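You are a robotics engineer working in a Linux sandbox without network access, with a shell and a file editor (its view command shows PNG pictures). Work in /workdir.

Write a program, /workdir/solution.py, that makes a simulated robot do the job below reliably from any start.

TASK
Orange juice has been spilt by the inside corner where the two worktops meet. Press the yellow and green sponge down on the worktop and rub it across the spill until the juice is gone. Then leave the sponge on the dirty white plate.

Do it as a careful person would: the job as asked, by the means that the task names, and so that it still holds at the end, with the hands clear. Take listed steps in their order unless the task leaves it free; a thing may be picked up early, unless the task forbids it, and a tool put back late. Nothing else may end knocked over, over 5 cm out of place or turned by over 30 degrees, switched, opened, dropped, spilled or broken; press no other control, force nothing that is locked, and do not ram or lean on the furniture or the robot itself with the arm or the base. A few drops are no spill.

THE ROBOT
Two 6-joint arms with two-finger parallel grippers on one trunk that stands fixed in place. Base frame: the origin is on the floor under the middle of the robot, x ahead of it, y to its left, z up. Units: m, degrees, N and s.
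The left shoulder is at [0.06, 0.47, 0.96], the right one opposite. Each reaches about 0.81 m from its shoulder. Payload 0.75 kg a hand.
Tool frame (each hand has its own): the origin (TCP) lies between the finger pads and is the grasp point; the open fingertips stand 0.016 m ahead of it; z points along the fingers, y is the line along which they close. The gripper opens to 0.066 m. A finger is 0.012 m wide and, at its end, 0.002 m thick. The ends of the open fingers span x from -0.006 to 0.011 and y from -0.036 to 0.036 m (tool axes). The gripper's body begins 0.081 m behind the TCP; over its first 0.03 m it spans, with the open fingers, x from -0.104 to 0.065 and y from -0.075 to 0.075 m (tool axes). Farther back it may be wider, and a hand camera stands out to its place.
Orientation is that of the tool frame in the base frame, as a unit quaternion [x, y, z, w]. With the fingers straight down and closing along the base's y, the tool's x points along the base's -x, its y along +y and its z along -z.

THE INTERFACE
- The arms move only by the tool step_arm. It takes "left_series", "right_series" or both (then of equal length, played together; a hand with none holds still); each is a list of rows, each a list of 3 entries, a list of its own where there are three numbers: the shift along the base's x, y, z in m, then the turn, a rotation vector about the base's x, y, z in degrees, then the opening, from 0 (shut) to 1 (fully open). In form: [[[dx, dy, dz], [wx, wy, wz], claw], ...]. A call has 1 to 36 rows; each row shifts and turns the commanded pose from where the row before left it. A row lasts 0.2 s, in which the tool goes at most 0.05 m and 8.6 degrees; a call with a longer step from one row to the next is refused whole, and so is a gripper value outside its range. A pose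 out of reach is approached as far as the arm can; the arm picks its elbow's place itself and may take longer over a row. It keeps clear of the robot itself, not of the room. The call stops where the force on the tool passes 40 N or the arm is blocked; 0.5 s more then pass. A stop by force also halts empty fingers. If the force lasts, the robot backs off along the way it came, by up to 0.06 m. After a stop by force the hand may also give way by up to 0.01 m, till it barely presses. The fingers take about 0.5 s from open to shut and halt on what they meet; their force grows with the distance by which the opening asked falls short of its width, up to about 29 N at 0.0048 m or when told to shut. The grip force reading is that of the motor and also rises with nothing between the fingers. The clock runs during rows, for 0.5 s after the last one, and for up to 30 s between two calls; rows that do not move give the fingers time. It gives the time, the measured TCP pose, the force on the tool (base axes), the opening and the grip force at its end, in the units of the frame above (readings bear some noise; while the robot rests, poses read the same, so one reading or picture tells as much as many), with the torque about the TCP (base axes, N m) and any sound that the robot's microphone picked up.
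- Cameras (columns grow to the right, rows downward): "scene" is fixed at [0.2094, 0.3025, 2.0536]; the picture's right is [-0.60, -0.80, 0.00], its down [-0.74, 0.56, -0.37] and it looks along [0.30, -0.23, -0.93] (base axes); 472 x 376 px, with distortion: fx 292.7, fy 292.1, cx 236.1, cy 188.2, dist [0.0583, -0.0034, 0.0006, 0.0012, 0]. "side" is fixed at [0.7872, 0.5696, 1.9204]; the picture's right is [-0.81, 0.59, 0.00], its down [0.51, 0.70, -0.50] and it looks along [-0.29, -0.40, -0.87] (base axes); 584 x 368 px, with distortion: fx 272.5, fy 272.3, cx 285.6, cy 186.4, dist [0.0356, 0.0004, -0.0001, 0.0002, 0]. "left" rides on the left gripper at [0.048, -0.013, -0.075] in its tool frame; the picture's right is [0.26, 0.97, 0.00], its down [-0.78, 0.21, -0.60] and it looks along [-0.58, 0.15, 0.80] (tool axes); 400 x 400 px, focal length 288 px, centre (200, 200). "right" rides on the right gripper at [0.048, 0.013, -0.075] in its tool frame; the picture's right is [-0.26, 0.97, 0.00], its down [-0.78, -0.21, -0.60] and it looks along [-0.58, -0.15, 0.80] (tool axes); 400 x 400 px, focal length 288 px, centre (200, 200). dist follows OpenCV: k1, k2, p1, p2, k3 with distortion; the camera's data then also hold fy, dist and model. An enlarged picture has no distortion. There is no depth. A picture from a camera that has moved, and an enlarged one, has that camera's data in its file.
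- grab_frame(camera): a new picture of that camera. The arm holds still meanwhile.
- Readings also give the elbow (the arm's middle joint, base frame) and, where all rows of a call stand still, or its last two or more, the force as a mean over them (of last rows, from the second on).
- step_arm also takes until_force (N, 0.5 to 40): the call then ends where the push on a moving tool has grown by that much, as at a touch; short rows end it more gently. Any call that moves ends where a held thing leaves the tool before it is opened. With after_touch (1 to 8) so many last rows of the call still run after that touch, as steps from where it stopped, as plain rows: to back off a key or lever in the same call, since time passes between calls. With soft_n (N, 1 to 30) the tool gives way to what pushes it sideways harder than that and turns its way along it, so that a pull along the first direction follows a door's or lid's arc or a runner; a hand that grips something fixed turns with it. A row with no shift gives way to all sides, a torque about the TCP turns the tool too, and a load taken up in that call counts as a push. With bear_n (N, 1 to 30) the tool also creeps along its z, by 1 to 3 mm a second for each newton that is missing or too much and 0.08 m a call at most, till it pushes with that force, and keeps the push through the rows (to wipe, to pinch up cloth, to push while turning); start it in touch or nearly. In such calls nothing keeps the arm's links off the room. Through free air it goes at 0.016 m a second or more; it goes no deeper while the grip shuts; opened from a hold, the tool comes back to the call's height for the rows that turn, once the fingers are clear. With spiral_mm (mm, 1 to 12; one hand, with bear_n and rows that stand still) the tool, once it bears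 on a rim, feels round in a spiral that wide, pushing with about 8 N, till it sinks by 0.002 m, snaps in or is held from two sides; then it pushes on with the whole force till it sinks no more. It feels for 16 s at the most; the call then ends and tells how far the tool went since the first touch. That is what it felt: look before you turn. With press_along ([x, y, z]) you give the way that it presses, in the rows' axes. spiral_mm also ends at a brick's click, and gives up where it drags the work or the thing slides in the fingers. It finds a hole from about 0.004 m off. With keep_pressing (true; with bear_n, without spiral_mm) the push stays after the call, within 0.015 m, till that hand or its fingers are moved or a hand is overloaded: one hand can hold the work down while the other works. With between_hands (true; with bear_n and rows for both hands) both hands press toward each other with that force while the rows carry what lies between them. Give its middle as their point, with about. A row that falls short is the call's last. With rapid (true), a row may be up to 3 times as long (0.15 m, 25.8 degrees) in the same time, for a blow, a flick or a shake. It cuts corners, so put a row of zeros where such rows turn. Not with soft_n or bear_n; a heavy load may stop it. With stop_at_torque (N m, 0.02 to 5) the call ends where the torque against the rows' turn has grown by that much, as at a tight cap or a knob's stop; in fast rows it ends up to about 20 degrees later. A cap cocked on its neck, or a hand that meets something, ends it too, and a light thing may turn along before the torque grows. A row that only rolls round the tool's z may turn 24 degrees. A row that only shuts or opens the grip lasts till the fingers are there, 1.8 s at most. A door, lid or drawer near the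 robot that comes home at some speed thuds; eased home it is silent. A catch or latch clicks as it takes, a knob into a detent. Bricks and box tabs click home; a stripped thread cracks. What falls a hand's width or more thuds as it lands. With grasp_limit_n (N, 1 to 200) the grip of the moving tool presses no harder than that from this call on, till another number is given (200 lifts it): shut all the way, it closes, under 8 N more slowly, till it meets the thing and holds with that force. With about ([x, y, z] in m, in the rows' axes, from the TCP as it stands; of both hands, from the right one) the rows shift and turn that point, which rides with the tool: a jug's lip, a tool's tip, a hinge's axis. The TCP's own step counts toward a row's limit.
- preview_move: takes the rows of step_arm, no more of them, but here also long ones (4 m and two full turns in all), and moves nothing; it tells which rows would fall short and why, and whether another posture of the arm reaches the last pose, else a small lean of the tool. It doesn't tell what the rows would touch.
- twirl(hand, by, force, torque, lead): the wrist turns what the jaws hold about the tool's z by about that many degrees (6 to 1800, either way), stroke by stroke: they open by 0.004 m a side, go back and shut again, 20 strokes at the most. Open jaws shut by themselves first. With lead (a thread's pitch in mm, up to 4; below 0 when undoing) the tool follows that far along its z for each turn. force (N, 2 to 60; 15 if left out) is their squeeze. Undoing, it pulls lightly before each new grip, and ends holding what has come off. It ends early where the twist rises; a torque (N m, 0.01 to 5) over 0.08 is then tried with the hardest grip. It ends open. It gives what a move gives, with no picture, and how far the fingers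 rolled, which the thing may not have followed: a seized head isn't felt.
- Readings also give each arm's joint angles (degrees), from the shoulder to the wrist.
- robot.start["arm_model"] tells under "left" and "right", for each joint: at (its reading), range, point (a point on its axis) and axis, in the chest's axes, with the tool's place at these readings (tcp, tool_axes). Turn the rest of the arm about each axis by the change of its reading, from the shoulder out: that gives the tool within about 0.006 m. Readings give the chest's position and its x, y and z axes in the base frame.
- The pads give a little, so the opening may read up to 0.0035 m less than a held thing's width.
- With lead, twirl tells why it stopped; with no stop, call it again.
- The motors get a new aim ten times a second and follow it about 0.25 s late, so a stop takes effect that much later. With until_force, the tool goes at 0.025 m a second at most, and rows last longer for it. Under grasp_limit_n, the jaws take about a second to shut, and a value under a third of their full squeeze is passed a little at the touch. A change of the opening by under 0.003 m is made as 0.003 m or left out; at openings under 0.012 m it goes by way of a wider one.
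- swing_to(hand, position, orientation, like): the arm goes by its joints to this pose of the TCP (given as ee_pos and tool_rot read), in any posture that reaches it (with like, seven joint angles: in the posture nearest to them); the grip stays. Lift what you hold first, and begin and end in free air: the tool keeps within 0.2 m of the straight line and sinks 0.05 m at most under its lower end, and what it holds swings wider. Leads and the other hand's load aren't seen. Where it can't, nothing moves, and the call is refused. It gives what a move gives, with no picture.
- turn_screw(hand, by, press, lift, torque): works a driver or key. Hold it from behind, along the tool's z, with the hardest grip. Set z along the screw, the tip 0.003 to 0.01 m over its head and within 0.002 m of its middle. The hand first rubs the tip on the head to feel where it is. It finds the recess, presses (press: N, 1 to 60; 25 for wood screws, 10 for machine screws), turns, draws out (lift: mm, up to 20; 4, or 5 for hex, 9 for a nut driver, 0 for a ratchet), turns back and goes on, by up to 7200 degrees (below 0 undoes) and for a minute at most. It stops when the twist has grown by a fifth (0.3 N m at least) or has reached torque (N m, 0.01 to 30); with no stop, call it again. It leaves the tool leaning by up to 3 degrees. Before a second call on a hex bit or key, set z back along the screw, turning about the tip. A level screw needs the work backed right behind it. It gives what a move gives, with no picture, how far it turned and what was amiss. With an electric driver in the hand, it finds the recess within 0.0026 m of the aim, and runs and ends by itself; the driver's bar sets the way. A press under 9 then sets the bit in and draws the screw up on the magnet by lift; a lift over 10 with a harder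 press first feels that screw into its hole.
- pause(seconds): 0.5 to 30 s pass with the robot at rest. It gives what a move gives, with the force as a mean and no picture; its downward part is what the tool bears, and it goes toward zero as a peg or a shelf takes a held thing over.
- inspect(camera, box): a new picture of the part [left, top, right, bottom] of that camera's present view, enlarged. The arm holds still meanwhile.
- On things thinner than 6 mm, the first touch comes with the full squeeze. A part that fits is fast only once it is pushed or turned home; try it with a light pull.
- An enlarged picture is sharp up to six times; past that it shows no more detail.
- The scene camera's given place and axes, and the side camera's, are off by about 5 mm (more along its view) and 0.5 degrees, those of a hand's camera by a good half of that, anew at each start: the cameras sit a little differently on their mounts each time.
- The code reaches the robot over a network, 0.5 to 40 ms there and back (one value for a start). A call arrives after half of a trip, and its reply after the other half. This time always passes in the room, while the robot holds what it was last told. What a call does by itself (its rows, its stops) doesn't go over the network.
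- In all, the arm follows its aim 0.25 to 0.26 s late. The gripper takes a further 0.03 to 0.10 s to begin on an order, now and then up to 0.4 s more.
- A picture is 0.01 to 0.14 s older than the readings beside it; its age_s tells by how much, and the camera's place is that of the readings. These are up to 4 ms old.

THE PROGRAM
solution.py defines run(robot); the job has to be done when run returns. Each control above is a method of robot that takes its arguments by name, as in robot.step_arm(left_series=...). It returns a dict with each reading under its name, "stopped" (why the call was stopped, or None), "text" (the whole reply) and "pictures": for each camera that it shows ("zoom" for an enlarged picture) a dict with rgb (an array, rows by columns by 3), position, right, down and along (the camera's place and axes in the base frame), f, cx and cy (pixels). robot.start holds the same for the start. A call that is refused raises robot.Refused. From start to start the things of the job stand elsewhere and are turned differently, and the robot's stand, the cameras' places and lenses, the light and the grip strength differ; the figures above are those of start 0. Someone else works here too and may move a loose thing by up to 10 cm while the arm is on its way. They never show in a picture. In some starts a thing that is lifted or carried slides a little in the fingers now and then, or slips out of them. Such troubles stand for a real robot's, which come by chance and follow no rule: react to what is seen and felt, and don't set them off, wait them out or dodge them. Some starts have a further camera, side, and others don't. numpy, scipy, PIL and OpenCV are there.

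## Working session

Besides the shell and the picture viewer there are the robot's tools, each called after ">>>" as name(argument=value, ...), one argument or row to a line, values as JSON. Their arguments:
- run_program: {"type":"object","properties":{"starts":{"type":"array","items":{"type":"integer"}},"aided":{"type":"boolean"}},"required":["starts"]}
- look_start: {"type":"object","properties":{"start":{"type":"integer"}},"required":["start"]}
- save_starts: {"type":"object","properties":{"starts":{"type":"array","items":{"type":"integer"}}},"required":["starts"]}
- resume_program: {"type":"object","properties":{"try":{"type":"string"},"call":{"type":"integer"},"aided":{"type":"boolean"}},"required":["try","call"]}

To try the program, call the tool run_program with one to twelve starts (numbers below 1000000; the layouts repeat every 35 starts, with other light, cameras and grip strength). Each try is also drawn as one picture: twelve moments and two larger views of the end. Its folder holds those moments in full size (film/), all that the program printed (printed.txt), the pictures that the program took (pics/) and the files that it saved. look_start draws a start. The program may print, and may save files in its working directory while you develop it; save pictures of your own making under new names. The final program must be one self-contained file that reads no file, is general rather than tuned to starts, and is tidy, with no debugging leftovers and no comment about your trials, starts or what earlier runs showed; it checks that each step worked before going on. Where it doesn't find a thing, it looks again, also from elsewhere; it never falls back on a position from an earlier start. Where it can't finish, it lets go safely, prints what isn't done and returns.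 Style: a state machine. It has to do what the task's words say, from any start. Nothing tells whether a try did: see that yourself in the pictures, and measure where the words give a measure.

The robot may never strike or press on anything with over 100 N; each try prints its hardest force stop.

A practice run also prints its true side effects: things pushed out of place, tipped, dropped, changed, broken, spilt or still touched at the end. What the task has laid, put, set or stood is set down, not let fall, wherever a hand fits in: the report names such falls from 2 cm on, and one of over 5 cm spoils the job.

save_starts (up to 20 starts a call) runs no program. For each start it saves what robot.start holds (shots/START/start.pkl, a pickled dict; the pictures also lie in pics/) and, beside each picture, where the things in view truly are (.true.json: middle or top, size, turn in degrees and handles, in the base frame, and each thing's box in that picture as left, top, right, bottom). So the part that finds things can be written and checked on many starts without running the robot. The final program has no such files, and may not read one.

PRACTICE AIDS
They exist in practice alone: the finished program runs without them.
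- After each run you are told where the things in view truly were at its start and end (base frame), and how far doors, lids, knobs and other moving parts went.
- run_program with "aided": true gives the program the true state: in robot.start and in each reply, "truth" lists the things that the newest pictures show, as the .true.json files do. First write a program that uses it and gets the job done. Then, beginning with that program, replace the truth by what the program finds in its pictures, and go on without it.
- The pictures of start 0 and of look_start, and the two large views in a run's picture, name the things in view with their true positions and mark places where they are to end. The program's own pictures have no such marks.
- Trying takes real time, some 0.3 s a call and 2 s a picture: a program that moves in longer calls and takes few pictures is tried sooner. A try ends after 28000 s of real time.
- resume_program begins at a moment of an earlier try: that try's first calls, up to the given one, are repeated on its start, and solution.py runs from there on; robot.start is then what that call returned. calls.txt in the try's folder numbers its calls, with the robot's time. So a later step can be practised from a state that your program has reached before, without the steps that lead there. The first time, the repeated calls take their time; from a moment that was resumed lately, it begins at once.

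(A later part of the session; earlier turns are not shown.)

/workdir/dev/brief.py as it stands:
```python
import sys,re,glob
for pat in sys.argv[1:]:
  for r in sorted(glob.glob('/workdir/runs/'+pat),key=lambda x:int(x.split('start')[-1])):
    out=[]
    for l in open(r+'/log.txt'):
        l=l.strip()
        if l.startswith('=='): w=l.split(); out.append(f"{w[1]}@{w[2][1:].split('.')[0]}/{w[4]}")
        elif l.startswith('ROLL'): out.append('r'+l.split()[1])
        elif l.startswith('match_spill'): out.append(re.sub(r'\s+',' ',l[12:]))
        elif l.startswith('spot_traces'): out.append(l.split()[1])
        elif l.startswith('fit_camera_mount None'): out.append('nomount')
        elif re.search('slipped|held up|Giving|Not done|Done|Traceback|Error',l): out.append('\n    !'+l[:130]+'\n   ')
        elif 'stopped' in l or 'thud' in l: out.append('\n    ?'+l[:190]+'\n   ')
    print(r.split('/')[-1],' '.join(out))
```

```bash
cd /workdir; ls; ls dev runs | head -100; wc -l dev/main.py dev/job.py; python3 dev/brief.py '014_start*'
```

```text
dev
pics
runs
shots
solution.py
start0
dev:
a.png
b.png
brief.py
brief.sh
c1.py
cal.py
cal2.py
cal3.py
cal4.py
cal5.py
common.py
e1.py
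e2.py
e3.py
e4.py
f1.py
fit.py
fit2.py
hooks.py
job.py
lib.py
main.py
mk.sh
mount.pkl
o_scene.png
o_side.png
p0.py
p1.py
p2.py
t1.py
table.py
tr.py
trace2.py
trace_try.py
v1.py
v2.py
v3.py
vl.py

runs:
003_start2
004_start2
005_start2
006_start0
006_start1
006_start15
006_start22
006_start25
006_start27
006_start29
006_start3
006_start34
006_start5
006_start6
006_start7
007_start2
008_start0
008_start1
008_start3
008_start5
008_start6
008_start7
009_start0
010_start0
011_start0
011_start15
011_start5
011_start6
012_start0
013_start0
014_start0
014_start10
014_start3
014_start4
014_start5
014_start6
014_start8
014_start9
  538 dev/main.py
  388 dev/job.py
  926 total
014_start0 survey@0/0 calibrate@5/4 map_spill@10/5 [-0.006 -0.002] align@19/7 straddle@28/11 r0.0 grasp@30/12 wipe@35/12 check@67/14 n380 n361 wipe@72/17 check@83/19 n0 n0 wipe@88/22 check@121/24 n0 n0 place@126/27 r1.1 verify@142/32 n0 finish@149/36 
    !Done: the juice is gone and the sponge lies on the plate.
   
014_start3 survey@0/0 calibrate@5/4 map_spill@10/5 [-0.004 0.004] align@19/7 straddle@29/12 r0.4 grasp@31/13 
    ?. t35.1 n3 d[0. 0. 0.] c0.30 p[0.4193, -0.4605, 0.9257] F[4.5, -0.2, 2.5] gap 0.0218 gf 16.4  stopped in row 3 (right hand): the held thing left the tool; the commanded pose is now the
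    wipe@37/13 check@70/15 n591 n1032 wipe@75/18 check@95/20 n0 n0 wipe@99/23 check@132/25 n0 n0 place@137/28 r0.8 verify@153/33 n0 finish@161/37 
    !Done: the juice is gone and the sponge lies on the plate.
   
014_start4 survey@0/0 calibrate@5/4 map_spill@10/5 [ 0.008 -0.004] align@19/7 straddle@28/11 r-0.4 grasp@30/12 wipe@34/12 check@66/14 n520 n444 wipe@71/17 check@82/19 n0 n0 wipe@87/22 check@120/24 n0 n0 place@125/27 r0.1 verify@141/32 n0 finish@148/36 
    !Done: the juice is gone and the sponge lies on the plate.
   
014_start5 survey@0/0 calibrate@6/4 map_spill@10/5 [ 0.006 -0.006] align@18/7 straddle@27/11 r0.1 grasp@30/12 wipe@34/12 check@68/14 n256 None wipe@73/17 check@82/19 n0 None wipe@86/22 check@118/24 n0 None place@123/27 r0.9 verify@138/32 n0 finish@144/36 
    !Done: the juice is gone and the sponge lies on the plate.
   
014_start6 survey@0/0 calibrate@6/4 map_spill@10/5 [0.01 0.002] align@20/7 straddle@28/11 r0.2 grasp@30/12 wipe@35/12 check@67/14 n127 n66 wipe@72/17 check@82/19 n0 n0 wipe@86/22 check@119/24 n0 n0 place@124/27 r0.1 verify@140/32 n0 finish@147/36 
    !Done: the juice is gone and the sponge lies on the plate.
   
014_start8 survey@0/0 calibrate@6/4 map_spill@10/5 [0. 0.002] align@19/7 straddle@28/11 r0.0 grasp@30/12 wipe@35/12 check@68/14 n575 None wipe@73/17 check@84/19 n0 None wipe@89/22 check@122/24 n0 None place@127/27 r0.1 verify@142/32 n0 finish@149/36 
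    !Done: the juice is gone and the sponge lies on the plate.
   
014_start9 survey@0/0 calibrate@6/4 map_spill@10/5 [-0.008 -0.004] align@20/7 straddle@29/11 r0.4 grasp@31/12 wipe@36/12 check@69/14 n389 n659 wipe@74/17 check@98/19 n72 n391 wipe@103/22 check@114/24 n96 n345 wipe@118/27 check@128/29 n69 n369 wipe@134/32 check@143/34 n84 n414 wipe@148/37 check@158/39 n68 n427 wipe@164/42 check@173/44 n90 n408 place@179/47 r2.2 verify@195/52 n0 finish@203/56 
    !Done: the juice is gone and the sponge lies on the plate.
   
014_start10 survey@0/0 calibrate@6/4 nomount nomount map_spill@14/7 [-0.006 -0.002] align@24/9 straddle@33/13 r0.3 grasp@35/14 wipe@40/14 check@72/16 n626 n368 wipe@77/19 check@96/21 n0 n0 wipe@100/24 check@133/26 n0 n0 place@138/29 r0.6 verify@156/34 n0 finish@163/38 
    !Done: the juice is gone and the sponge lies on the plate.
   
```

```bash
cd /workdir; cat dev/main.py
```

```text
"""Wipe the spilt juice off the worktop with the sponge, then leave the sponge on the plate.

The right arm does the job. The fixed cameras find the things, the hand camera guides the
grasp, and a state machine (class Job) checks each step before it goes on to the next.
Lengths are in metres and angles in degrees, in the base frame unless said otherwise.
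"""
import copy
from collections import Counter
from dataclasses import dataclass

import cv2
import numpy as np
from scipy.optimize import least_squares
from scipy.spatial.transform import Rotation

# The things.
WORKTOP = 0.90
SPONGE_SIZE = np.array([0.0935, 0.062, 0.0315])
SCOURER_THICKNESS = 0.0075
PLATE_RADIUS = 0.099
PLATE_RIM = WORKTOP + 0.019
PLATE_FLOOR = WORKTOP + 0.006

# The robot. A finger is given by its outline as the hand camera sees it, in the tool frame.
FINGERS_DOWN = Rotation.from_quat([0, 1, 0, 0])
TIP_AHEAD = 0.016
FINGER_TIP = np.array([[x, y, TIP_AHEAD] for x in (-0.0024, 0.0076) for y in (0.033, 0.035)])
FINGER_SHANK = np.array([[x, y, -0.004] for x in (-0.0093, 0.0029) for y in (0.0347, 0.0693)])
FULL_GAP = 0.066
ARM_RADIUS = 0.075
SHOULDER = np.array([0.06, -0.47, 0.96])
MAX_ROWS = 36
REACH_MIDDLE, REACH_HALF = np.array([0.45, -0.42]), np.array([0.35, 0.52])
PARK_RIGHT = np.array([0.20, -0.68, 1.12])
PARK_LEFT = np.array([0.22, 0.28, 1.15])
LOOKOUTS = [(0.24, y, 1.14) for y in (-0.62, -0.48, -0.34, -0.20)]

# The way of working.
LEAN = 15.0             # keeps the gripper's body away from what stands behind the sponge
TRAVEL_HEIGHT = WORKTOP + 0.10
STANDOFFS = [(0.085, 0.105), (0.04, 0.055), (0.016, 0.036), (0.004, 0.028)]  # behind, above
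AIM_ASIDE = 0.0008      # the soft arm drifts this far sideways on its way down
GRIP_DEPTH = 0.0055     # of the TCP under the sponge's top
GRIP_CLAW = 0.3
CLEARANCE = 0.018       # under the carried sponge
WIPE_HEADING = -90.0    # strokes run along the worktop and along the sponge's length
WIPE_FORCE = 4.0
WIPE_PACE = 0.017
LANE_LIMIT = 0.038      # from the spill's middle: keeps the gripper off the things beside it
STROKES_PER_LANE = 4
TRACE_WARMTH = 0.035    # a film of juice looks at least this much warmer than the worktop
TRACE_AREA = 0.3e-4
ON_PLATE = 0.04         # the sponge's middle may lie this far from the plate's


# ---------------------------------------------------------------- geometry

def turn_about_z(angle):
    return Rotation.from_euler("z", angle, degrees=True)


def tilt_rotation(tilt):
    return Rotation.from_rotvec([tilt[0], tilt[1], 0], degrees=True)


def heading_vector(heading):
    return np.array([np.cos(np.radians(heading)), np.sin(np.radians(heading))])


def like_heading(heading, reference):
    """Of the heading and its opposite, the one nearer to the reference."""
    return reference + (heading - reference + 90) % 180 - 90


def at_height(xy, z):
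    return np.array([xy[0], xy[1], z])


def hull_distance(corners, points):
    """Signed distance of picture points from the convex hull of the corners (outside: above 0)."""
    hull = corners[cv2.convexHull(corners.astype(np.float32), returnPoints=False)[:, 0]]
    edges = np.roll(hull, -1, axis=0) - hull
    normals = np.stack([edges[:, 1], -edges[:, 0]], axis=1)
    normals /= np.linalg.norm(normals, axis=1, keepdims=True) + 1e-9
    return (points @ normals.T - (hull * normals).sum(axis=1)).max(axis=1)


def finger_corners(side, length=1.0):
    shank = FINGER_TIP + length * (FINGER_SHANK - FINGER_TIP)
    return np.vstack([FINGER_TIP, shank]) * [1, side, 1]


# ---------------------------------------------------------------- pictures

def morph(mask, operation, size):
    kernel = cv2.getStructuringElement(cv2.MORPH_ELLIPSE, (size, size))
    return cv2.morphologyEx(mask.astype(np.uint8), operation, kernel) > 0


def blobs(mask):
    """The connected parts of a mask, the largest first."""
    _, labels, stats, _ = cv2.connectedComponentsWithStats(mask.astype(np.uint8))
    return [labels == 1 + i for i in np.argsort(-stats[1:, cv2.CC_STAT_AREA])[:12]]


def outline(mask):
    contours, _ = cv2.findContours(mask.astype(np.uint8), cv2.RETR_EXTERNAL, cv2.CHAIN_APPROX_NONE)
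    return max(contours, key=len)[:, 0]


def to_hsv(rgb, blur=0.7):
    smooth = cv2.GaussianBlur(rgb.astype(np.float32) / 255, (0, 0), blur)
    return cv2.split(cv2.cvtColor(smooth, cv2.COLOR_RGB2HSV))


class View:
    """A picture and its camera. 'clear' marks the pixels that the robot doesn't cover."""

    def __init__(self, picture):
        self.rgb = np.asarray(picture["rgb"])
        self.position = np.array(picture["position"], float)
        self.axes = np.array([picture["right"], picture["down"], picture["along"]], float)
        self.focal = np.array([picture["f"], picture.get("fy") or picture["f"]])
        self.centre = np.array([picture["cx"], picture["cy"]])
        self.dist = np.zeros(5) if picture.get("dist") is None else np.array(picture["dist"])
        self.clear = np.ones(self.rgb.shape[:2], bool)
        self.tcp = self.position

    def project(self, points):
        local = (np.asarray(points) - self.position) @ self.axes.T
        depth = np.maximum(local[..., 2], 1e-3)
        x, y = local[..., 0] / depth, local[..., 1] / depth
        k1, k2, p1, p2, k3 = self.dist
        r = np.minimum(x * x + y * y, 4.0)
        gain = 1 + r * (k1 + r * (k2 + r * k3))
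        bent = [x * gain + 2 * p1 * x * y + p2 * (r + 2 * x * x),
                y * gain + 2 * p2 * x * y + p1 * (r + 2 * y * y)]
        return np.stack(bent, axis=-1) * self.focal + self.centre

    def tilted(self, tilt):
        """This view of the hand camera, with the hand tilted about its TCP."""
        view, rotation = copy.copy(self), tilt_rotation(tilt)
        view.position = self.tcp + rotation.apply(self.position - self.tcp)
        view.axes = rotation.apply(self.axes)
        return view

    def shifted(self, shift):
        view = copy.copy(self)
        view.position = self.position + shift
        return view

    def pixels_for(self, length, point):
        return length * self.focal[0] / max((point - self.position) @ self.axes[2], 0.05)

    def box_round(self, point, radius):
        """The part of the picture that shows a ball round the point, or None."""
        half = self.pixels_for(radius, point)
        middle, size = self.project(point), np.array(self.rgb.shape[1::-1])
        low, high = np.maximum(middle - half, 0), np.minimum(middle + half, size)
        return [int(v) for v in (*low, *high)] if (high - low > half).all() else None


class TopView:
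    """A view redrawn as a map of a level plane: rows run along x, columns along y."""

    def __init__(self, view, middle, half, z, cell):
        self.cell = cell
        self.origin = np.asarray(middle[:2]) - half
        shape = np.round(2 * half * np.ones(2) / cell).astype(int)
        self.xy = self.origin + cell * np.moveaxis(np.indices(shape), 0, -1)
        pixels = view.project(np.dstack([self.xy, np.full(shape, z)])) - 0.5
        pixels = np.clip(pixels, -10, 10000).astype(np.float32)
        self.rgb = cv2.remap(view.rgb.astype(np.float32), pixels, None, cv2.INTER_LINEAR,
                             borderMode=cv2.BORDER_REPLICATE)
        self.seen = cv2.remap(view.clear.astype(np.uint8), pixels, None, cv2.INTER_NEAREST) > 0

    def mask_of(self, points):
        mask = np.zeros(self.seen.shape, bool)
        cells = np.round((points - self.origin) / self.cell).astype(int)
        mask[tuple(np.clip(cells, 0, np.array(mask.shape) - 1).T)] = True
        return morph(mask, cv2.MORPH_CLOSE, 5)

    def grown(self, mask, distance):
        return morph(mask, cv2.MORPH_DILATE, 2 * round(distance / self.cell) + 1)

    def area(self, mask):
        return mask.sum() * self.cell ** 2


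# ---------------------------------------------------------------- the sponge

@dataclass
class Sponge:
    middle: np.ndarray
    heading: float
    size: np.ndarray    # length, width and height as it lies

    @property
    def top(self):
        return self.middle[2] + self.size[2] / 2

    def corners(self, layer=None):
        """The corners of the whole sponge, or of its top layer of the given thickness."""
        half = self.size / 2
        low = -half[2] if layer is None else half[2] - layer
        local = [[x, y, z] for x in (-half[0], half[0]) for y in (-half[1], half[1])
                 for z in (low, half[2])]
        return self.middle + turn_about_z(self.heading).apply(local)


def sponge_masks(rgb, clear):
    """The sponge's green part and the whole of it, or None where it doesn't show."""
    hue, saturation, value = to_hsv(rgb)
    chroma = saturation * value
    vivid = clear & (hue > 38) & (hue < 190) & (saturation > 0.45) & (chroma > 0.05)
    greenish = vivid & (hue > 120)
    parts = blobs(morph(morph(vivid, cv2.MORPH_OPEN, 3), cv2.MORPH_CLOSE, 7))
    parts = [part for part in parts if (part & vivid).sum() >= 60]
    if not parts:
        return None
    core = max(parts, key=lambda part: (saturation * (1 + 3 * greenish))[part].sum()) & vivid
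    main = core & greenish if (core & greenish).sum() > 0.3 * core.sum() else core
    coloured = (hue > 38) & (hue < 195) & (saturation > 0.35)
    coloured &= chroma > 0.45 * np.median(chroma[main])
    parts = blobs(morph(morph(coloured, cv2.MORPH_OPEN, 3), cv2.MORPH_CLOSE, 7))
    if not parts:
        return None
    whole = max(parts, key=lambda part: (part & core).sum())
    return morph(whole & coloured & (hue > 110), cv2.MORPH_CLOSE, 7), whole


def spot_sponge(view, middle=REACH_MIDDLE, half=REACH_HALF):
    """A rough place of the sponge from any camera: (merit, Sponge), or None."""
    top = TopView(view, middle, half, WORKTOP + 0.8 * SPONGE_SIZE[2], 0.002)
    masks = sponge_masks(top.rgb, top.seen)
    if masks is None:
        return None
    green, whole = masks
    face = blobs(green)[0] if green.sum() > 0.4 * whole.sum() else whole
    share = top.area(face) / (SPONGE_SIZE[0] * SPONGE_SIZE[1])
    if not 0.3 < share < 3.0:
        return None
    centre, (a, b), angle = cv2.minAreaRect((1000 * top.xy[face]).astype(np.float32))
    heading = like_heading(angle + (90 if b > a else 0), -30)
    place = at_height(np.array(centre) / 1000, WORKTOP + SPONGE_SIZE[2] / 2)
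    return min(share, 1 / share) + green.sum() / whole.sum(), Sponge(place, heading, SPONGE_SIZE)


def free_outline(view, mask):
    """Points of a mask's outline that lie neither at the picture's border nor at a finger."""
    points = outline(mask)
    inside = (points > 2).all(axis=1) & (points < np.array(mask.shape[::-1]) - 3).all(axis=1)
    return points[inside & view.clear[points[:, 1], points[:, 0]]][::2] + 0.5


def fit_sponge(view, guess, tilt, tilt_spread, height_spread):
    """Fit the sponge's box and the hand's tilt error to a picture of the hand camera.

    Returns (misfit in metres, Sponge, tilt), or None where too little of it shows.
    """
    masks = sponge_masks(view.rgb, view.clear)
    if masks is None:
        return None
    green, whole = masks
    green_up = guess.size[2] == SPONGE_SIZE[2] and green.sum() > 0.55 * whole.sum()
    layer = SCOURER_THICKNESS if green_up else None
    points = free_outline(view, blobs(green)[0] if green_up else whole)
    if len(points) < 30:
        return None
    pixel = np.linalg.norm(guess.middle - view.position) / view.focal[0]

    def sponge_of(p):
        return Sponge(guess.middle + p[:3] / 1000, guess.heading + p[3], guess.size)

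    def misses(p):
        corners = view.tilted(tilt + p[4:]).project(sponge_of(p).corners(layer))
        return pixel * (hull_distance(corners, points) + 0.5)

    def residuals(p):
        misfits = misses(p) / 0.002
        priors = [p[:2] / 50, [p[2] / 1000 / height_spread, p[3] / 50], p[4:] / tilt_spread]
        return np.concatenate([misfits / np.sqrt(1 + np.abs(misfits)), *priors])

    limits = np.array([60, 60, 25, 40, 20, 20])
    p = least_squares(residuals, np.zeros(6), bounds=(-limits, limits), max_nfev=60).x
    return np.abs(misses(p)).mean(), sponge_of(p), tilt + p[4:]


# ---------------------------------------------------------------- the plate and the fingers

def spot_plate(view, middle=REACH_MIDDLE, half=REACH_HALF):
    """The middle of the bright disc of the plate's size: (share of its rim seen, xy), or None."""
    top = TopView(view, middle, half, PLATE_RIM, 0.0025)
    light = np.log(cv2.GaussianBlur(top.rgb.max(axis=2), (0, 0), 1.5) + 8)
    slope = np.array(np.gradient(light)) * morph(top.seen, cv2.MORPH_ERODE, 5)
    slope /= np.maximum(np.hypot(*slope), 0.12)
    radius = PLATE_RADIUS / top.cell
    reach = int(radius) + 4
    offsets = np.indices((2 * reach + 1,) * 2) - reach
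    distance = np.hypot(*offsets) + 1e-6
    ring = np.exp(-0.5 * (distance - radius) ** 2)
    inward = -offsets / distance * ring / ring.sum()
    score = sum(cv2.filter2D(s.astype(np.float32), -1, k.astype(np.float32),
                             borderType=cv2.BORDER_CONSTANT) for s, k in zip(slope, inward))
    best = np.unravel_index(score.argmax(), score.shape)
    if score[best] < 0.33:
        return None
    return score[best], top.xy[best]


def fit_camera_mount(view, tool):
    """How far the hand camera sits off its given place (tool axes), or None.

    The open fingertips have to show against the white plate.
    """
    light = cv2.GaussianBlur(view.rgb.max(axis=2).astype(np.float32), (0, 0), 0.7)
    plate = outline(blobs(light > 0.62 * np.percentile(light, 90))[0])
    hull = cv2.convexHull(plate)
    notches = np.array([p + 0.5 for p in plate
                        if cv2.pointPolygonTest(hull, (float(p[0]), float(p[1])), True) > 5])
    if len(notches) == 0:
        return None
    fingers = []
    for side in (-1, 1):
        corners = view.tcp + tool.apply(finger_corners(side))
        tip = view.project(corners[:4].mean(axis=0))
        fingers.append((corners, notches[np.linalg.norm(notches - tip, axis=1) < 45]))
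    if min(len(points) for _, points in fingers) < 35:
        return None

    def misses(shift):
        seen_from = view.shifted(tool.apply(shift / 1000))
        return np.concatenate([hull_distance(seen_from.project(corners), points) - 0.5
                               for corners, points in fingers])

    shift = least_squares(misses, np.zeros(3), loss="soft_l1").x
    if np.abs(misses(shift)).mean() > 1.5 or np.linalg.norm(shift) > 12:
        return None
    return shift / 1000


# ---------------------------------------------------------------- the juice

def orange_mask(top):
    hue, saturation, value = to_hsv(top.rgb, 1.0)
    return top.seen & (hue > 12) & (hue < 39) & (saturation > 0.2) & (value > 0.13)


def spot_spill(view, middle=REACH_MIDDLE, half=REACH_HALF):
    """The orange patch on the dark worktop: (merit, its points as rows of xy), or None."""
    top = TopView(view, middle, half, WORKTOP, 0.002)
    _, saturation, value = to_hsv(top.rgb, 1.0)
    found = []
    for patch in blobs(morph(orange_mask(top), cv2.MORPH_OPEN, 5)):
        if not 0.0008 < top.area(patch) < 0.03:
            continue
        around = top.grown(patch, 0.02) & ~top.grown(patch, 0.01)
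        level = np.median(value[patch])
        dark_around = np.mean((value[around] < 0.6 * level) & top.seen[around])
        spread = np.linalg.eigvalsh(np.cov(top.xy[patch].T))
        plumpness = np.sqrt(spread[0] / spread[1])
        strength = np.median(saturation[patch])
        if dark_around > 0.5 and plumpness > 0.35 and strength > 0.24:
            merit = dark_around * plumpness * strength * min(1.0, top.area(patch) / 0.004)
            found.append((merit, top.xy[patch]))
    return max(found, key=lambda f: f[0], default=None)


def match_spill(view, spill):
    """The shift that lays a known spill on what a close view shows of it, or None."""
    reach = 20
    top = TopView(view, spill.mean(axis=0), 0.13, WORKTOP, 0.002)
    votes = (2 * orange_mask(top) - 1) * top.seen
    shape = top.mask_of(spill)[reach:-reach, reach:-reach]
    score = cv2.matchTemplate(votes.astype(np.float32), shape.astype(np.float32), cv2.TM_CCORR)
    if score.max() < 0.4 * shape.sum():
        return None
    return (np.array(np.unravel_index(score.argmax(), score.shape)) - reach) * top.cell


def spot_traces(view, spill):
    """What is left of a spill, as rows of xy (none when it is clean), or None where it is hidden.

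    Even a thin film of juice is warmer in colour than the worktop round it, once the
    bluish sheen of the daylight is allowed for.
    """
    middle = spill.mean(axis=0)
    top = TopView(view, middle, 0.12, WORKTOP, 0.001)
    red, green, blue = cv2.split(cv2.GaussianBlur(top.rgb, (0, 0), 2.5))
    warmth = (red - blue) / (red + blue + 8)
    wet = top.mask_of(spill)
    zone = top.grown(wet, 0.018)
    ring = top.grown(wet, 0.048) & ~zone & top.seen
    if top.area(ring) < 0.004:
        return None
    whitish = (blue > 2.2 * np.percentile(blue[ring], 35) + 10) & (warmth < 0.1)
    greenish = green - (red + blue) / 2 > 0.15 * green + 3
    bare = top.seen & ~top.grown(whitish | greenish, 0.006)
    ring &= bare
    if top.area(ring) < 0.004 or bare[zone].mean() < 0.5:
        return None
    terms = np.dstack([np.ones_like(warmth), top.xy - middle, np.log(blue + 4)])
    plain = ring
    for _ in range(4):
        excess = warmth - terms @ np.linalg.lstsq(terms[plain], warmth[plain], rcond=None)[0]
        noise = np.median(np.abs(excess[ring]))
        plain = ring & (np.abs(excess) < 3 * noise + 0.002)
    traces = zone & bare & (excess > max(TRACE_WARMTH, 5 * noise))
    return top.xy[traces] if top.area(traces) > TRACE_AREA else np.empty((0, 2))


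def best_of(findings):
    findings = [f for f in findings if f is not None]
    return max(findings, key=lambda f: f[0])[1] if findings else None


# ---------------------------------------------------------------- the arm

class Dropped(Exception):
    """The sponge has left the fingers."""


class Blocked(Exception):
    """The arm has met something, or doesn't get where it is sent."""


class Hand:
    """The right arm with its gripper and camera."""

    def __init__(self, robot):
        self.robot = robot
        self.reading = robot.start
        self.claw = 1.0
        self.carrying = False
        self.mount = np.zeros(3)    # error of the camera's place on the gripper
        self.tilt = np.zeros(2)     # true tilt of the hand less its reading, about x and y

    @property
    def position(self):
        return np.array(self.reading["right_ee_pos"])

    @property
    def rotation(self):
        return Rotation.from_quat(self.reading["right_tool_rot"])

    @property
    def heading(self):
        across = self.rotation.apply([0, 1, 0])
        return np.degrees(np.arctan2(-across[0], across[1]))

    def attitude(self, heading, lean=LEAN, tilt=None):
        """The reading at which the fingers truly point down, leaning ahead along the heading."""
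        wanted = turn_about_z(heading) * Rotation.from_euler("y", -lean, degrees=True) * FINGERS_DOWN
        return tilt_rotation(self.tilt if tilt is None else tilt).inv() * wanted

    def rows(self, shift, turn=(0, 0, 0), pace=0.03, count=None):
        shift, turn = np.asarray(shift, float), np.asarray(turn, float)
        count = count or int(max(1, np.ceil(np.linalg.norm(shift) / pace),
                                 np.ceil(np.linalg.norm(turn) / 7)))
        return [[(shift / count).tolist(), (turn / count).tolist(), self.claw]] * count

    def play(self, rows, **options):
        """Play the rows. Returns whether they all ran."""
        for first in range(0, len(rows), MAX_ROWS):
            self.reading = self.robot.step_arm(right_series=rows[first:first + MAX_ROWS], **options)
            stopped = self.reading["stopped"]
            if self.carrying and not self.feels_sponge():
                self.carrying = False
                raise Dropped
            if stopped and "left the tool" not in stopped:
                raise Blocked(stopped)
            if stopped:
                return False
        return True

    def move(self, position, rotation=None, pace=0.03, tolerance=0.006, tries=3):
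        """Go to a pose, and make up for what the soft joints leave of the way."""
        rotation = self.rotation if rotation is None else rotation
        for _ in range(tries):
            shift = position - self.position
            turn = (rotation * self.rotation.inv()).as_rotvec(degrees=True)
            if np.linalg.norm(shift) < tolerance and np.linalg.norm(turn) < 2:
                return
            self.play(self.rows(shift, turn, pace))
        if np.linalg.norm(position - self.position) > 0.03:
            raise Blocked("a pose is out of reach")

    def rise_to(self, z, pace=0.02):
        if self.position[2] < z - 0.006:
            self.move(at_height(self.position, z), pace=pace)

    def sink_to(self, z, tolerance):
        """Go straight down, with no sideways correction that would rub on what is beside."""
        for _ in range(4):
            if self.position[2] - z < tolerance:
                return
            self.play(self.rows([0, 0, z - self.position[2]], pace=0.007))

    def travel(self, position, rotation):
        """Go to a pose with the empty hand, over the things on the worktop."""
        self.rise_to(TRAVEL_HEIGHT)
        self.move(position, rotation, tolerance=0.015)

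    def set_claw(self, claw, steps=1):
        openings = np.linspace(self.claw, claw, steps + 1)[1:]
        self.claw = claw
        rows = [[[0, 0, 0], [0, 0, 0], float(opening)] for opening in openings]
        still = self.rows((0, 0, 0), count=2)
        if not self.play(rows + still):
            self.play(still)

    def feels_sponge(self):
        return (self.reading["right_gripper_force"] > 3
                and self.reading["right_finger_gap"] > self.claw * FULL_GAP + 0.0005)

    def look(self):
        """A picture of the hand camera, with the open fingers masked."""
        view = View(self.robot.grab_frame(camera="right")["pictures"]["right"])
        view = view.shifted(self.rotation.apply(self.mount))
        view.tcp = self.position
        fingers = np.zeros(view.clear.shape, np.uint8)
        for side in (-1, 1):
            pixels = view.project(view.tcp + self.rotation.apply(finger_corners(side, 4.0)))
            cv2.fillConvexPoly(fingers, cv2.convexHull(pixels.astype(np.int32)), 1)
        view.clear = ~morph(fingers, cv2.MORPH_DILATE, 19)
        return view

    def masked_in(self, view):
        """A fixed camera's view with this arm marked as not clear."""
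        back = self.rotation.apply([0, 0, -0.1])
        joints = [SHOULDER, np.array(self.reading["right_elbow"]),
                  self.position + 2 * back, self.position + back]
        arm = np.zeros(view.clear.shape, np.uint8)
        for point in np.vstack([np.linspace(a, b, 12) for a, b in zip(joints, joints[1:])]):
            middle = np.clip(view.project(point), -1e4, 1e4).astype(int)
            cv2.circle(arm, middle.tolist(), int(view.pixels_for(ARM_RADIUS, point)), 1, -1)
        view.clear = arm == 0
        return view
```

```bash
cd /workdir; cat dev/job.py; cat dev/hooks.py; cat dev/mk.sh
```

```text
# ---------------------------------------------------------------- the job

class GiveUp(Exception):
    """The job can't be finished."""


class Job:
    """The state machine. Each state is a method that returns the next state, or None at the end.

    begin > survey > calibrate > map_spill > align > straddle > grasp > wipe <> check
          > place > verify > finish; after a trouble: recover > survey > align ...
    """

    MAX_VISITS = 20

    def __init__(self, robot):
        self.robot = robot
        self.hand = Hand(robot)
        self.cameras = [name for name in ("scene", "side") if name in robot.start["pictures"]]
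        self.sponge = self.plate = self.spill = None
        self.spill_in = {}          # the untouched spill as each camera places it
        self.bias = {}              # what to add to each camera's places
        self.dirty = None           # the points that are to be wiped next
        self.tilt = None            # the hand's tilt error at the sponge
        self.aim = AIM_ASIDE
        self.hold_height = None     # of the TCP over the underside of the held sponge
        self.rounds_left = 7
        self.clean_looks = 0        # rounds in a row after which no juice showed
        self.returns_left = 2       # how often the sponge may be fetched back to wipe again
        self.clean = self.placed = False

    def run(self):
        state, visits = self.begin, Counter()
        try:
            while state is not None:
                visits[state] += 1
                if visits[state] > self.MAX_VISITS:
                    raise GiveUp(f"too many tries at the step '{state.__name__}'")
                try:
                    state = state()
                except Dropped:
                    print("The sponge slipped out of the fingers.")
                    state = self.recover
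                except (Blocked, self.robot.Refused) as trouble:
                    print(f"The arm was held up: {trouble}")
                    state = self.recover
        except GiveUp as reason:
            self.give_up(reason)
        self.report()

    # ---- finding the things

    def begin(self):
        """Take the left arm out of the way."""
        shift = PARK_LEFT - self.robot.start["left_ee_pos"]
        self.robot.step_arm(left_series=self.hand.rows(shift))
        return self.survey

    def survey(self):
        """Find the things with the arm out of view; look round by hand for any that is missing."""
        hand = self.hand
        hand.travel(PARK_RIGHT, hand.attitude(-30, 0))
        views, lookouts = self.fixed_views(), list(LOOKOUTS)
        mapped = self.dirty is not None
        while True:
            self.sponge = best_of(map(spot_sponge, views))
            self.plate = best_of(map(spot_plate, views))
            self.spill = self.spill if mapped else best_of(map(spot_spill, views))
            things = {"sponge": self.sponge, "plate": self.plate, "spill": self.spill}
            missing = [name for name, thing in things.items() if thing is None]
            if not missing:
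                break
            if not lookouts:
                raise GiveUp("not found: " + ", ".join(missing))
            hand.travel(np.array(lookouts.pop(0)), hand.attitude(0, 0))
            views.append(hand.look().tilted(hand.tilt))
        if mapped:
            return self.align
        for camera in self.cameras:
            view = self.close_up(camera, self.spill)
            found = view and spot_spill(view, self.spill.mean(axis=0), 0.12)
            if found:
                self.spill_in[camera] = found[1]
        return self.calibrate

    def calibrate(self):
        """See the fingertips against the plate, to learn where the hand camera really sits."""
        for aside, height in ((0.0, 0.085), (0.012, 0.075), (-0.008, 0.075)):
            view = self.look_down_at(self.plate - [0.01, aside], height)
            mount = fit_camera_mount(view, self.hand.rotation)
            if mount is not None:
                self.hand.mount = self.hand.mount + mount
                break
            found = spot_plate(view, self.plate, 0.25)
            self.plate = found[1] if found else self.plate
        return self.map_spill

    def map_spill(self):
        """Take the spill's outline from above, and its place from close by in the wiping pose."""
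        hand, middle = self.hand, self.spill.mean(axis=0)
        found = spot_spill(self.look_down_at(middle, 0.15), middle, 0.14)
        if found is None:
            return self.survey
        spill = self.spill_in["right"] = found[1]
        over = (middle + spill.mean(axis=0)) / 2 - 0.01 * heading_vector(WIPE_HEADING)
        hand.travel(at_height(over, TRAVEL_HEIGHT), hand.attitude(WIPE_HEADING))
        hand.sink_to(WORKTOP + 0.06, 0.008)
        shift = match_spill(hand.look(), spill)
        self.spill = self.dirty = spill if shift is None else spill + shift
        for camera, points in self.spill_in.items():
            if 0.8 < len(points) / len(spill) < 1.25:
                self.bias[camera] = self.spill.mean(axis=0) - points.mean(axis=0)
        return self.align

    def fixed_views(self):
        views = []
        for camera in self.cameras:
            view = View(self.robot.grab_frame(camera=camera)["pictures"][camera])
            views.append(view.shifted(at_height(self.bias.get(camera, (0, 0)), 0)))
        return views

    def close_up(self, camera, points):
        """An enlarged picture of a patch of the worktop, or None where it is out of view."""
        middle = at_height(points.mean(axis=0), WORKTOP)
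        box = View(self.robot.start["pictures"][camera]).box_round(middle, 0.13)
        return box and View(self.robot.inspect(camera=camera, box=box)["pictures"]["zoom"])

    def look_down_at(self, xy, height):
        upright = self.hand.attitude(0, 0, tilt=(0, 0))
        self.hand.travel(at_height(xy - [0.05, 0], WORKTOP + height), upright)
        return self.hand.look()

    def follow_plate(self):
        """Look where the plate is now, as it may have been moved."""
        plate = best_of(map(spot_plate, self.fixed_views()))
        self.plate = self.plate if plate is None else plate

    def floor_at(self, xy):
        """The height of what a sponge would rest on at this place."""
        distance = np.linalg.norm(self.plate - xy[:2])
        return np.interp(distance, [0.03, 0.07, 0.11, 0.13],
                         [PLATE_FLOOR, PLATE_RIM - 0.005, PLATE_RIM - 0.005, WORKTOP])

    # ---- taking the sponge

    def align(self):
        """Bring the open fingers over the sponge in stages, with a new look at each."""
        hand, sponge, tilt = self.hand, self.sponge, self.hand.tilt
        hand.rise_to(TRAVEL_HEIGHT)
        stage = 0
        for _ in range(len(STANDOFFS) + 8):
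            behind, above = STANDOFFS[stage]
            last = stage == len(STANDOFFS) - 1
            offset = turn_about_z(sponge.heading).apply([behind, self.aim, 0])
            hand.move(at_height(sponge.middle - offset, sponge.top + above),
                      hand.attitude(sponge.heading, tilt=tilt), pace=0.02,
                      tolerance=0.001 if last else 0.008, tries=2)
            seen = self.measure_sponge(hand.look(), sponge, tilt, afresh=stage == 0)
            if seen is None:
                return self.survey
            jump = np.linalg.norm(seen[0].middle - sponge.middle)
            turned = abs(seen[0].heading - sponge.heading)
            sponge, tilt = seen
            aside = (sponge.middle - hand.position)[:2] @ heading_vector(sponge.heading + 90)
            if jump > (0.03 if stage == 0 else 0.015) or turned > 15:
                hand.rise_to(TRAVEL_HEIGHT)
                stage = 0
            elif not last:
                stage += 1
            elif abs(aside - self.aim) < 0.001:
                if self.tilt is None:
                    hand.tilt = tilt
                self.sponge, self.tilt = sponge, tilt
                return self.straddle
        return self.survey

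    def measure_sponge(self, view, guess, tilt, afresh):
        """The sponge's pose and the hand's tilt error from one picture, or None."""
        guesses = [guess]
        if afresh:
            found = spot_sponge(view.tilted(tilt), guess.middle, 0.16)
            if found is None:
                return None
            middle, heading = found[1].middle, like_heading(found[1].heading, guess.heading)
            guesses = [Sponge(at_height(middle, self.floor_at(middle) + size[2] / 2), heading, size)
                       for size in (SPONGE_SIZE, SPONGE_SIZE[[0, 2, 1]])]
        spreads = (4.0, 0.005) if afresh else (1.5, 0.004)
        fits = [fit_sponge(view, g, tilt, *spreads) for g in guesses]
        fits = [fit for fit in fits if fit is not None and fit[0] < 0.0015]
        return min(fits, key=lambda fit: fit[0])[1:] if fits else None

    def sponge_roll(self, guess, tilt):
        """How far the sponge at the fingers is tipped toward its left side, or None if not there."""
        fit = fit_sponge(self.hand.look(), guess, tilt, 6.0, 0.004)
        if fit is None or fit[0] > 0.004 or np.linalg.norm(fit[1].middle - guess.middle) > 0.03:
            return None
        return (fit[2] - tilt) @ heading_vector(guess.heading)

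    def straddle(self):
        """Dip the fingertips past the sponge's edges. The fit is tight: see that none has caught."""
        hand, sponge = self.hand, self.sponge
        hand.sink_to(sponge.top + TIP_AHEAD - 0.008, 0.002)
        roll = self.sponge_roll(sponge, self.tilt)
        if roll is not None and abs(roll) < 1.0:
            return self.grasp
        if roll is not None:
            self.aim = np.clip(self.aim - 0.0012 * np.sign(roll), -0.002, 0.003)
        self.draw_out()
        return self.align

    def grasp(self):
        """Go down round the sponge, pinch it deep and lift it a little."""
        hand, sponge = self.hand, self.sponge
        hand.sink_to(sponge.top - GRIP_DEPTH, 0.001)
        hand.set_claw(GRIP_CLAW)
        if not hand.feels_sponge():
            return self.recover
        self.hold_height = hand.position[2] - (sponge.top - sponge.size[2])
        hand.carrying, self.placed = True, False
        hand.rise_to(hand.position[2] + CLEARANCE)
        return self.wipe if self.rounds_left else self.place

    def carry(self, xy, heading):
        """Take the sponge to a place, low over the worktop or over the plate's rim."""
        hand = self.hand
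        way = np.linspace(hand.position[:2], xy, 30)
        by_plate = np.linalg.norm(way - self.plate, axis=1).min() < PLATE_RADIUS + 0.06
        height = (PLATE_RIM if by_plate else WORKTOP) + self.hold_height + CLEARANCE
        hand.rise_to(height)
        hand.move(at_height(xy, height), hand.attitude(heading), pace=0.025)

    # ---- wiping

    def wipe(self):
        """Press the sponge on the worktop and rub it to and fro across the juice."""
        self.follow_plate()
        hand, corners = self.hand, self.strokes()
        self.carry(corners[0], WIPE_HEADING)
        hand.move(at_height(corners[0], WORKTOP + self.hold_height + 0.002), pace=0.008,
                  tolerance=0.005, tries=2)
        rows = hand.rows((0, 0, 0), count=3)
        for start, end in zip(corners, corners[1:]):
            rows += hand.rows(at_height(end - start, 0), pace=WIPE_PACE)
        try:
            hand.play(rows, bear_n=WIPE_FORCE, press_along=[0, 0, -1])
        except Blocked as trouble:
            print(f"A stroke was held up: {trouble}")
            self.clean_looks = 0
        return self.check

    def strokes(self):
        """The corners of a zigzag that rubs every dirty point and stays short of the plate."""
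        length, width, _ = self.sponge.size
        low, high = self.dirty.min(axis=0), self.dirty.max(axis=0)
        spread = max(0.0, (high[0] - low[0]) / 2 - width / 4)
        count = 1 + int(np.ceil(2 * spread / (0.55 * width)))
        lanes = (low[0] + high[0]) / 2 + np.linspace(spread, -spread, count)
        spill_x = (self.spill[:, 0].min() + self.spill[:, 0].max()) / 2
        lanes = np.clip(lanes, spill_x - LANE_LIMIT, spill_x + LANE_LIMIT)
        ends = [high[1] + 0.03, low[1] - 0.03]
        gap = max(0.0, np.abs(lanes - self.plate[0]).min() - width / 2)
        if gap < PLATE_RADIUS and self.plate[1] > high[1]:
            rim = self.plate[1] - np.sqrt(PLATE_RADIUS ** 2 - gap ** 2)
            ends[0] = np.clip(rim - length / 2 - 0.02, high[1] - 0.03, ends[0])
        return [np.array([x, ends[i % 2]]) for x in lanes for i in range(STROKES_PER_LANE + 1)]

    def check(self):
        """Take the sponge aside and look for juice. After a clean look, all is wiped once more."""
        aside = [self.spill[:, 0].mean(), self.spill[:, 1].min() - 0.10]
        self.carry(np.array(aside), WIPE_HEADING)
        self.hand.look()
        findings = []
        for camera in self.cameras:
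            view = camera in self.spill_in and self.close_up(camera, self.spill_in[camera])
            if view:
                findings.append(self.traces_in(camera, self.hand.masked_in(view)))
        traces = max((f for f in findings if f is not None), key=len, default=[])
        self.dirty = traces if len(traces) else self.spill
        self.clean_looks = 0 if len(traces) else self.clean_looks + 1
        self.clean = self.clean_looks >= 2
        self.rounds_left = 0 if self.clean else self.rounds_left - 1
        return self.wipe if self.rounds_left else self.place

    def traces_in(self, camera, view):
        traces = spot_traces(view, self.spill_in[camera])
        return None if traces is None else traces + self.bias.get(camera, 0)

    # ---- putting the sponge down

    def place(self):
        """Set the sponge down in the middle of the plate."""
        for _ in range(4):
            self.follow_plate()
            if np.linalg.norm(self.plate - self.hand.position[:2]) < 0.015:
                break
            self.carry(self.plate, 0)
        self.set_down()
        return self.verify

    def set_down(self):
        """Lower the sponge, if it is held, till it rests; then let go."""
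        hand = self.hand
        if hand.carrying:
            rest = self.floor_at(hand.position) + self.hold_height
            hand.move(at_height(hand.position, rest), pace=0.008, tolerance=0.003)
            hand.carrying = False
        if hand.claw < 1:
            hand.set_claw(1.0, steps=5)
            self.draw_out()
        hand.rise_to(TRAVEL_HEIGHT, pace=0.01)

    def draw_out(self):
        """Lift the open fingers just clear of the sponge, and free it if it clings to one.

        For that the hand rolls, so that the other finger holds the sponge down.
        """
        hand, size = self.hand, self.sponge.size
        level, heading = hand.rotation, hand.heading
        lying = Sponge(at_height(hand.position, self.floor_at(hand.position) + size[2] / 2),
                       heading, size)
        above = at_height(lying.middle, lying.top + TIP_AHEAD + 0.012)
        hand.rise_to(above[2], pace=0.01)
        for _ in range(3):
            roll = self.sponge_roll(lying, hand.tilt)
            if roll is None or abs(roll) < 9:
                return
            side = -np.sign(roll)
            axis = at_height(heading_vector(heading), 0)
            rolled = Rotation.from_rotvec(30 * side * axis, degrees=True) * level
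            over = above + turn_about_z(heading).apply([0, 0.006 * side, 0])
            hand.claw = 0.6
            hand.move(over, rolled, tolerance=0.004, tries=1)
            hand.move(over - [0, 0, 0.011], rolled, pace=0.005, tolerance=0.002)
            hand.move(over + [0, 0, 0.011], rolled, pace=0.01, tries=2)
            hand.claw = 1.0
            hand.move(above + [0, 0, 0.004], level, pace=0.01, tries=2)

    def verify(self):
        """See from close by that the juice is gone and that the sponge lies on the plate."""
        view = self.look_down_at(self.spill_in["right"].mean(axis=0), 0.15)
        traces = self.traces_in("right", view)
        if traces is not None:
            self.clean = len(traces) == 0
        if not self.clean and self.returns_left:
            self.returns_left -= 1
            self.dirty = self.spill if traces is None else traces
            self.rounds_left, self.clean_looks = 4, 0
        self.follow_plate()
        view = self.look_down_at(self.plate, 0.15).tilted(self.hand.tilt)
        plate, sponge = spot_plate(view, self.plate, 0.2), spot_sponge(view, self.plate, 0.2)
        self.placed = bool(plate and sponge
                           and np.linalg.norm(sponge[1].middle[:2] - plate[1]) < ON_PLATE)
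        return self.finish if self.placed and not self.rounds_left else self.survey

    def finish(self):
        """Take the hand clear."""
        self.hand.travel(PARK_RIGHT, self.hand.attitude(-30, 0))
        return None

    # ---- troubles

    def recover(self):
        """Put down what is held and begin again from a new survey."""
        self.set_down()
        return self.survey

    def give_up(self, reason):
        """Let go safely."""
        print(f"Giving up: {reason}.")
        for _ in range(2):
            try:
                return self.set_down()
            except (Dropped, Blocked, self.robot.Refused):
                self.hand.carrying = False

    def report(self):
        if not self.clean:
            print("Not done: the juice is not known to be gone.")
        if not self.placed:
            print("Not done: the sponge is not known to lie on the plate.")
        if self.clean and self.placed:
            print("Done: the juice is gone and the sponge lies on the plate.")


def run(robot):
    Job(robot).run()


# ======== development logging (not part of the final program)
import pickle, functools
np.set_printoptions(precision=4, suppress=True, linewidth=200)
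LOG = []
class Spy:
    def __init__(s, r): s.r = r; s.start = r.start; s.Refused = r.Refused; s.job = None; s.tag = 'start'
    def note(s, kind, k, r):
        h = s.job.hand
        if kind == 'step_arm':
            rows = k.get('right_series')
            if rows:
                d = np.sum([x[0] for x in rows], axis=0)
                print(f"  . t{r['time']:.1f} n{len(rows)} d{d.round(4)} c{rows[-1][2]:.2f} p{r['right_ee_pos']} F{r['right_force']} gap {r['right_finger_gap']} gf {r['right_gripper_force']}", 'BEAR' if 'bear_n' in k else '', (r['stopped'] or '')[:90], [l for l in r['text'].split('\n') if 'sound' in l or 'heard' in l] or '')
        else:
            cam = k['camera']; p = r['pictures']['zoom' if kind == 'inspect' else cam]
            LOG.append(dict(tag=s.tag + ' ' + cam, cam=cam, zoom=kind == 'inspect', pic=p, truth=r.get('truth'), pos=h.position, rot=h.rotation.as_quat(), mount=h.mount.copy(), tilt=h.tilt.copy(), reading={a: b for a, b in h.reading.items() if a not in ('pictures', 'truth', 'arm_model')}, spill=s.job.spill, spill_in=dict(s.job.spill_in)))
            t = [x for x in r.get('truth') or [] if 'sponge' in x['name']]
            if t: print(f"  . pic {len(LOG)-1} true sponge", t[0]['centre'], t[0]['top_z'], 'rel', h.rotation.inv().apply(np.array(t[0]['centre']) - h.position).round(3), [x['centre'] for x in r['truth'] if 'plate' in x['name']])
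        return r
    def step_arm(s, **k): return s.note('step_arm', k, s.r.step_arm(**k))
    def grab_frame(s, **k): return s.note('grab', k, s.r.grab_frame(**k))
    def inspect(s, **k): return s.note('inspect', k, s.r.inspect(**k))
def _wrap(name):
    f = getattr(Job, name)
    @functools.wraps(f)
    def g(self):
        self.robot.tag = name; print(f"== {name} t{self.hand.reading['time']} pic {len(LOG)}"); return f(self)
    setattr(Job, name, g)
for _n in ('survey', 'calibrate', 'map_spill', 'align', 'straddle', 'grasp', 'wipe', 'check', 'place', 'verify', 'recover', 'finish', 'regrip'):
    if hasattr(Job, _n): _wrap(_n)
def _show(name, fmt):
    f = globals().get(name)
    if f is None: return
    def g(*a, **k):
        r = f(*a, **k); print('  ' + name, None if r is None else fmt(r)); return r
    globals()[name] = g
_show('fit_sponge', lambda r: f"misfit {r[0]*1000:.2f} at {r[1].middle} h {r[1].heading:.1f} z{r[1].size[2]} tilt {r[2].round(1)}")
_show('fit_camera_mount', lambda r: r)
_show('spot_plate', lambda r: f"{r[0]:.2f} {r[1]}")
_show('spot_spill', lambda r: f"{r[0]:.2f} {r[1].mean(0)} n{len(r[1])}")
_show('spot_traces', lambda r: f"n{len(r)} {(r.min(0), r.max(0)) if len(r) else ''}")
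_show('spot_sponge', lambda r: f"{r[0]:.2f} {r[1].middle} {r[1].heading:.0f}")
_show('match_spill', lambda r: r)
_sr = Job.sponge_roll
def _sr2(self, *a):
    r = _sr(self, *a); print('  ROLL', None if r is None else round(r, 1)); return r
Job.sponge_roll = _sr2
def run(robot):
    import io, contextlib, sys, traceback
    spy = Spy(robot); job = Job(spy); spy.job = job
    with open('log.txt', 'w') as fh, contextlib.redirect_stdout(fh):
        try: job.run()
        except Exception: traceback.print_exc(file=fh); raise
        finally: pickle.dump(LOG, open('log.pkl', 'wb'))
cd /workdir; cat dev/main.py dev/job.py "$@" > solution.py; python3 -c "import ast;ast.parse(open('solution.py').read())"
```

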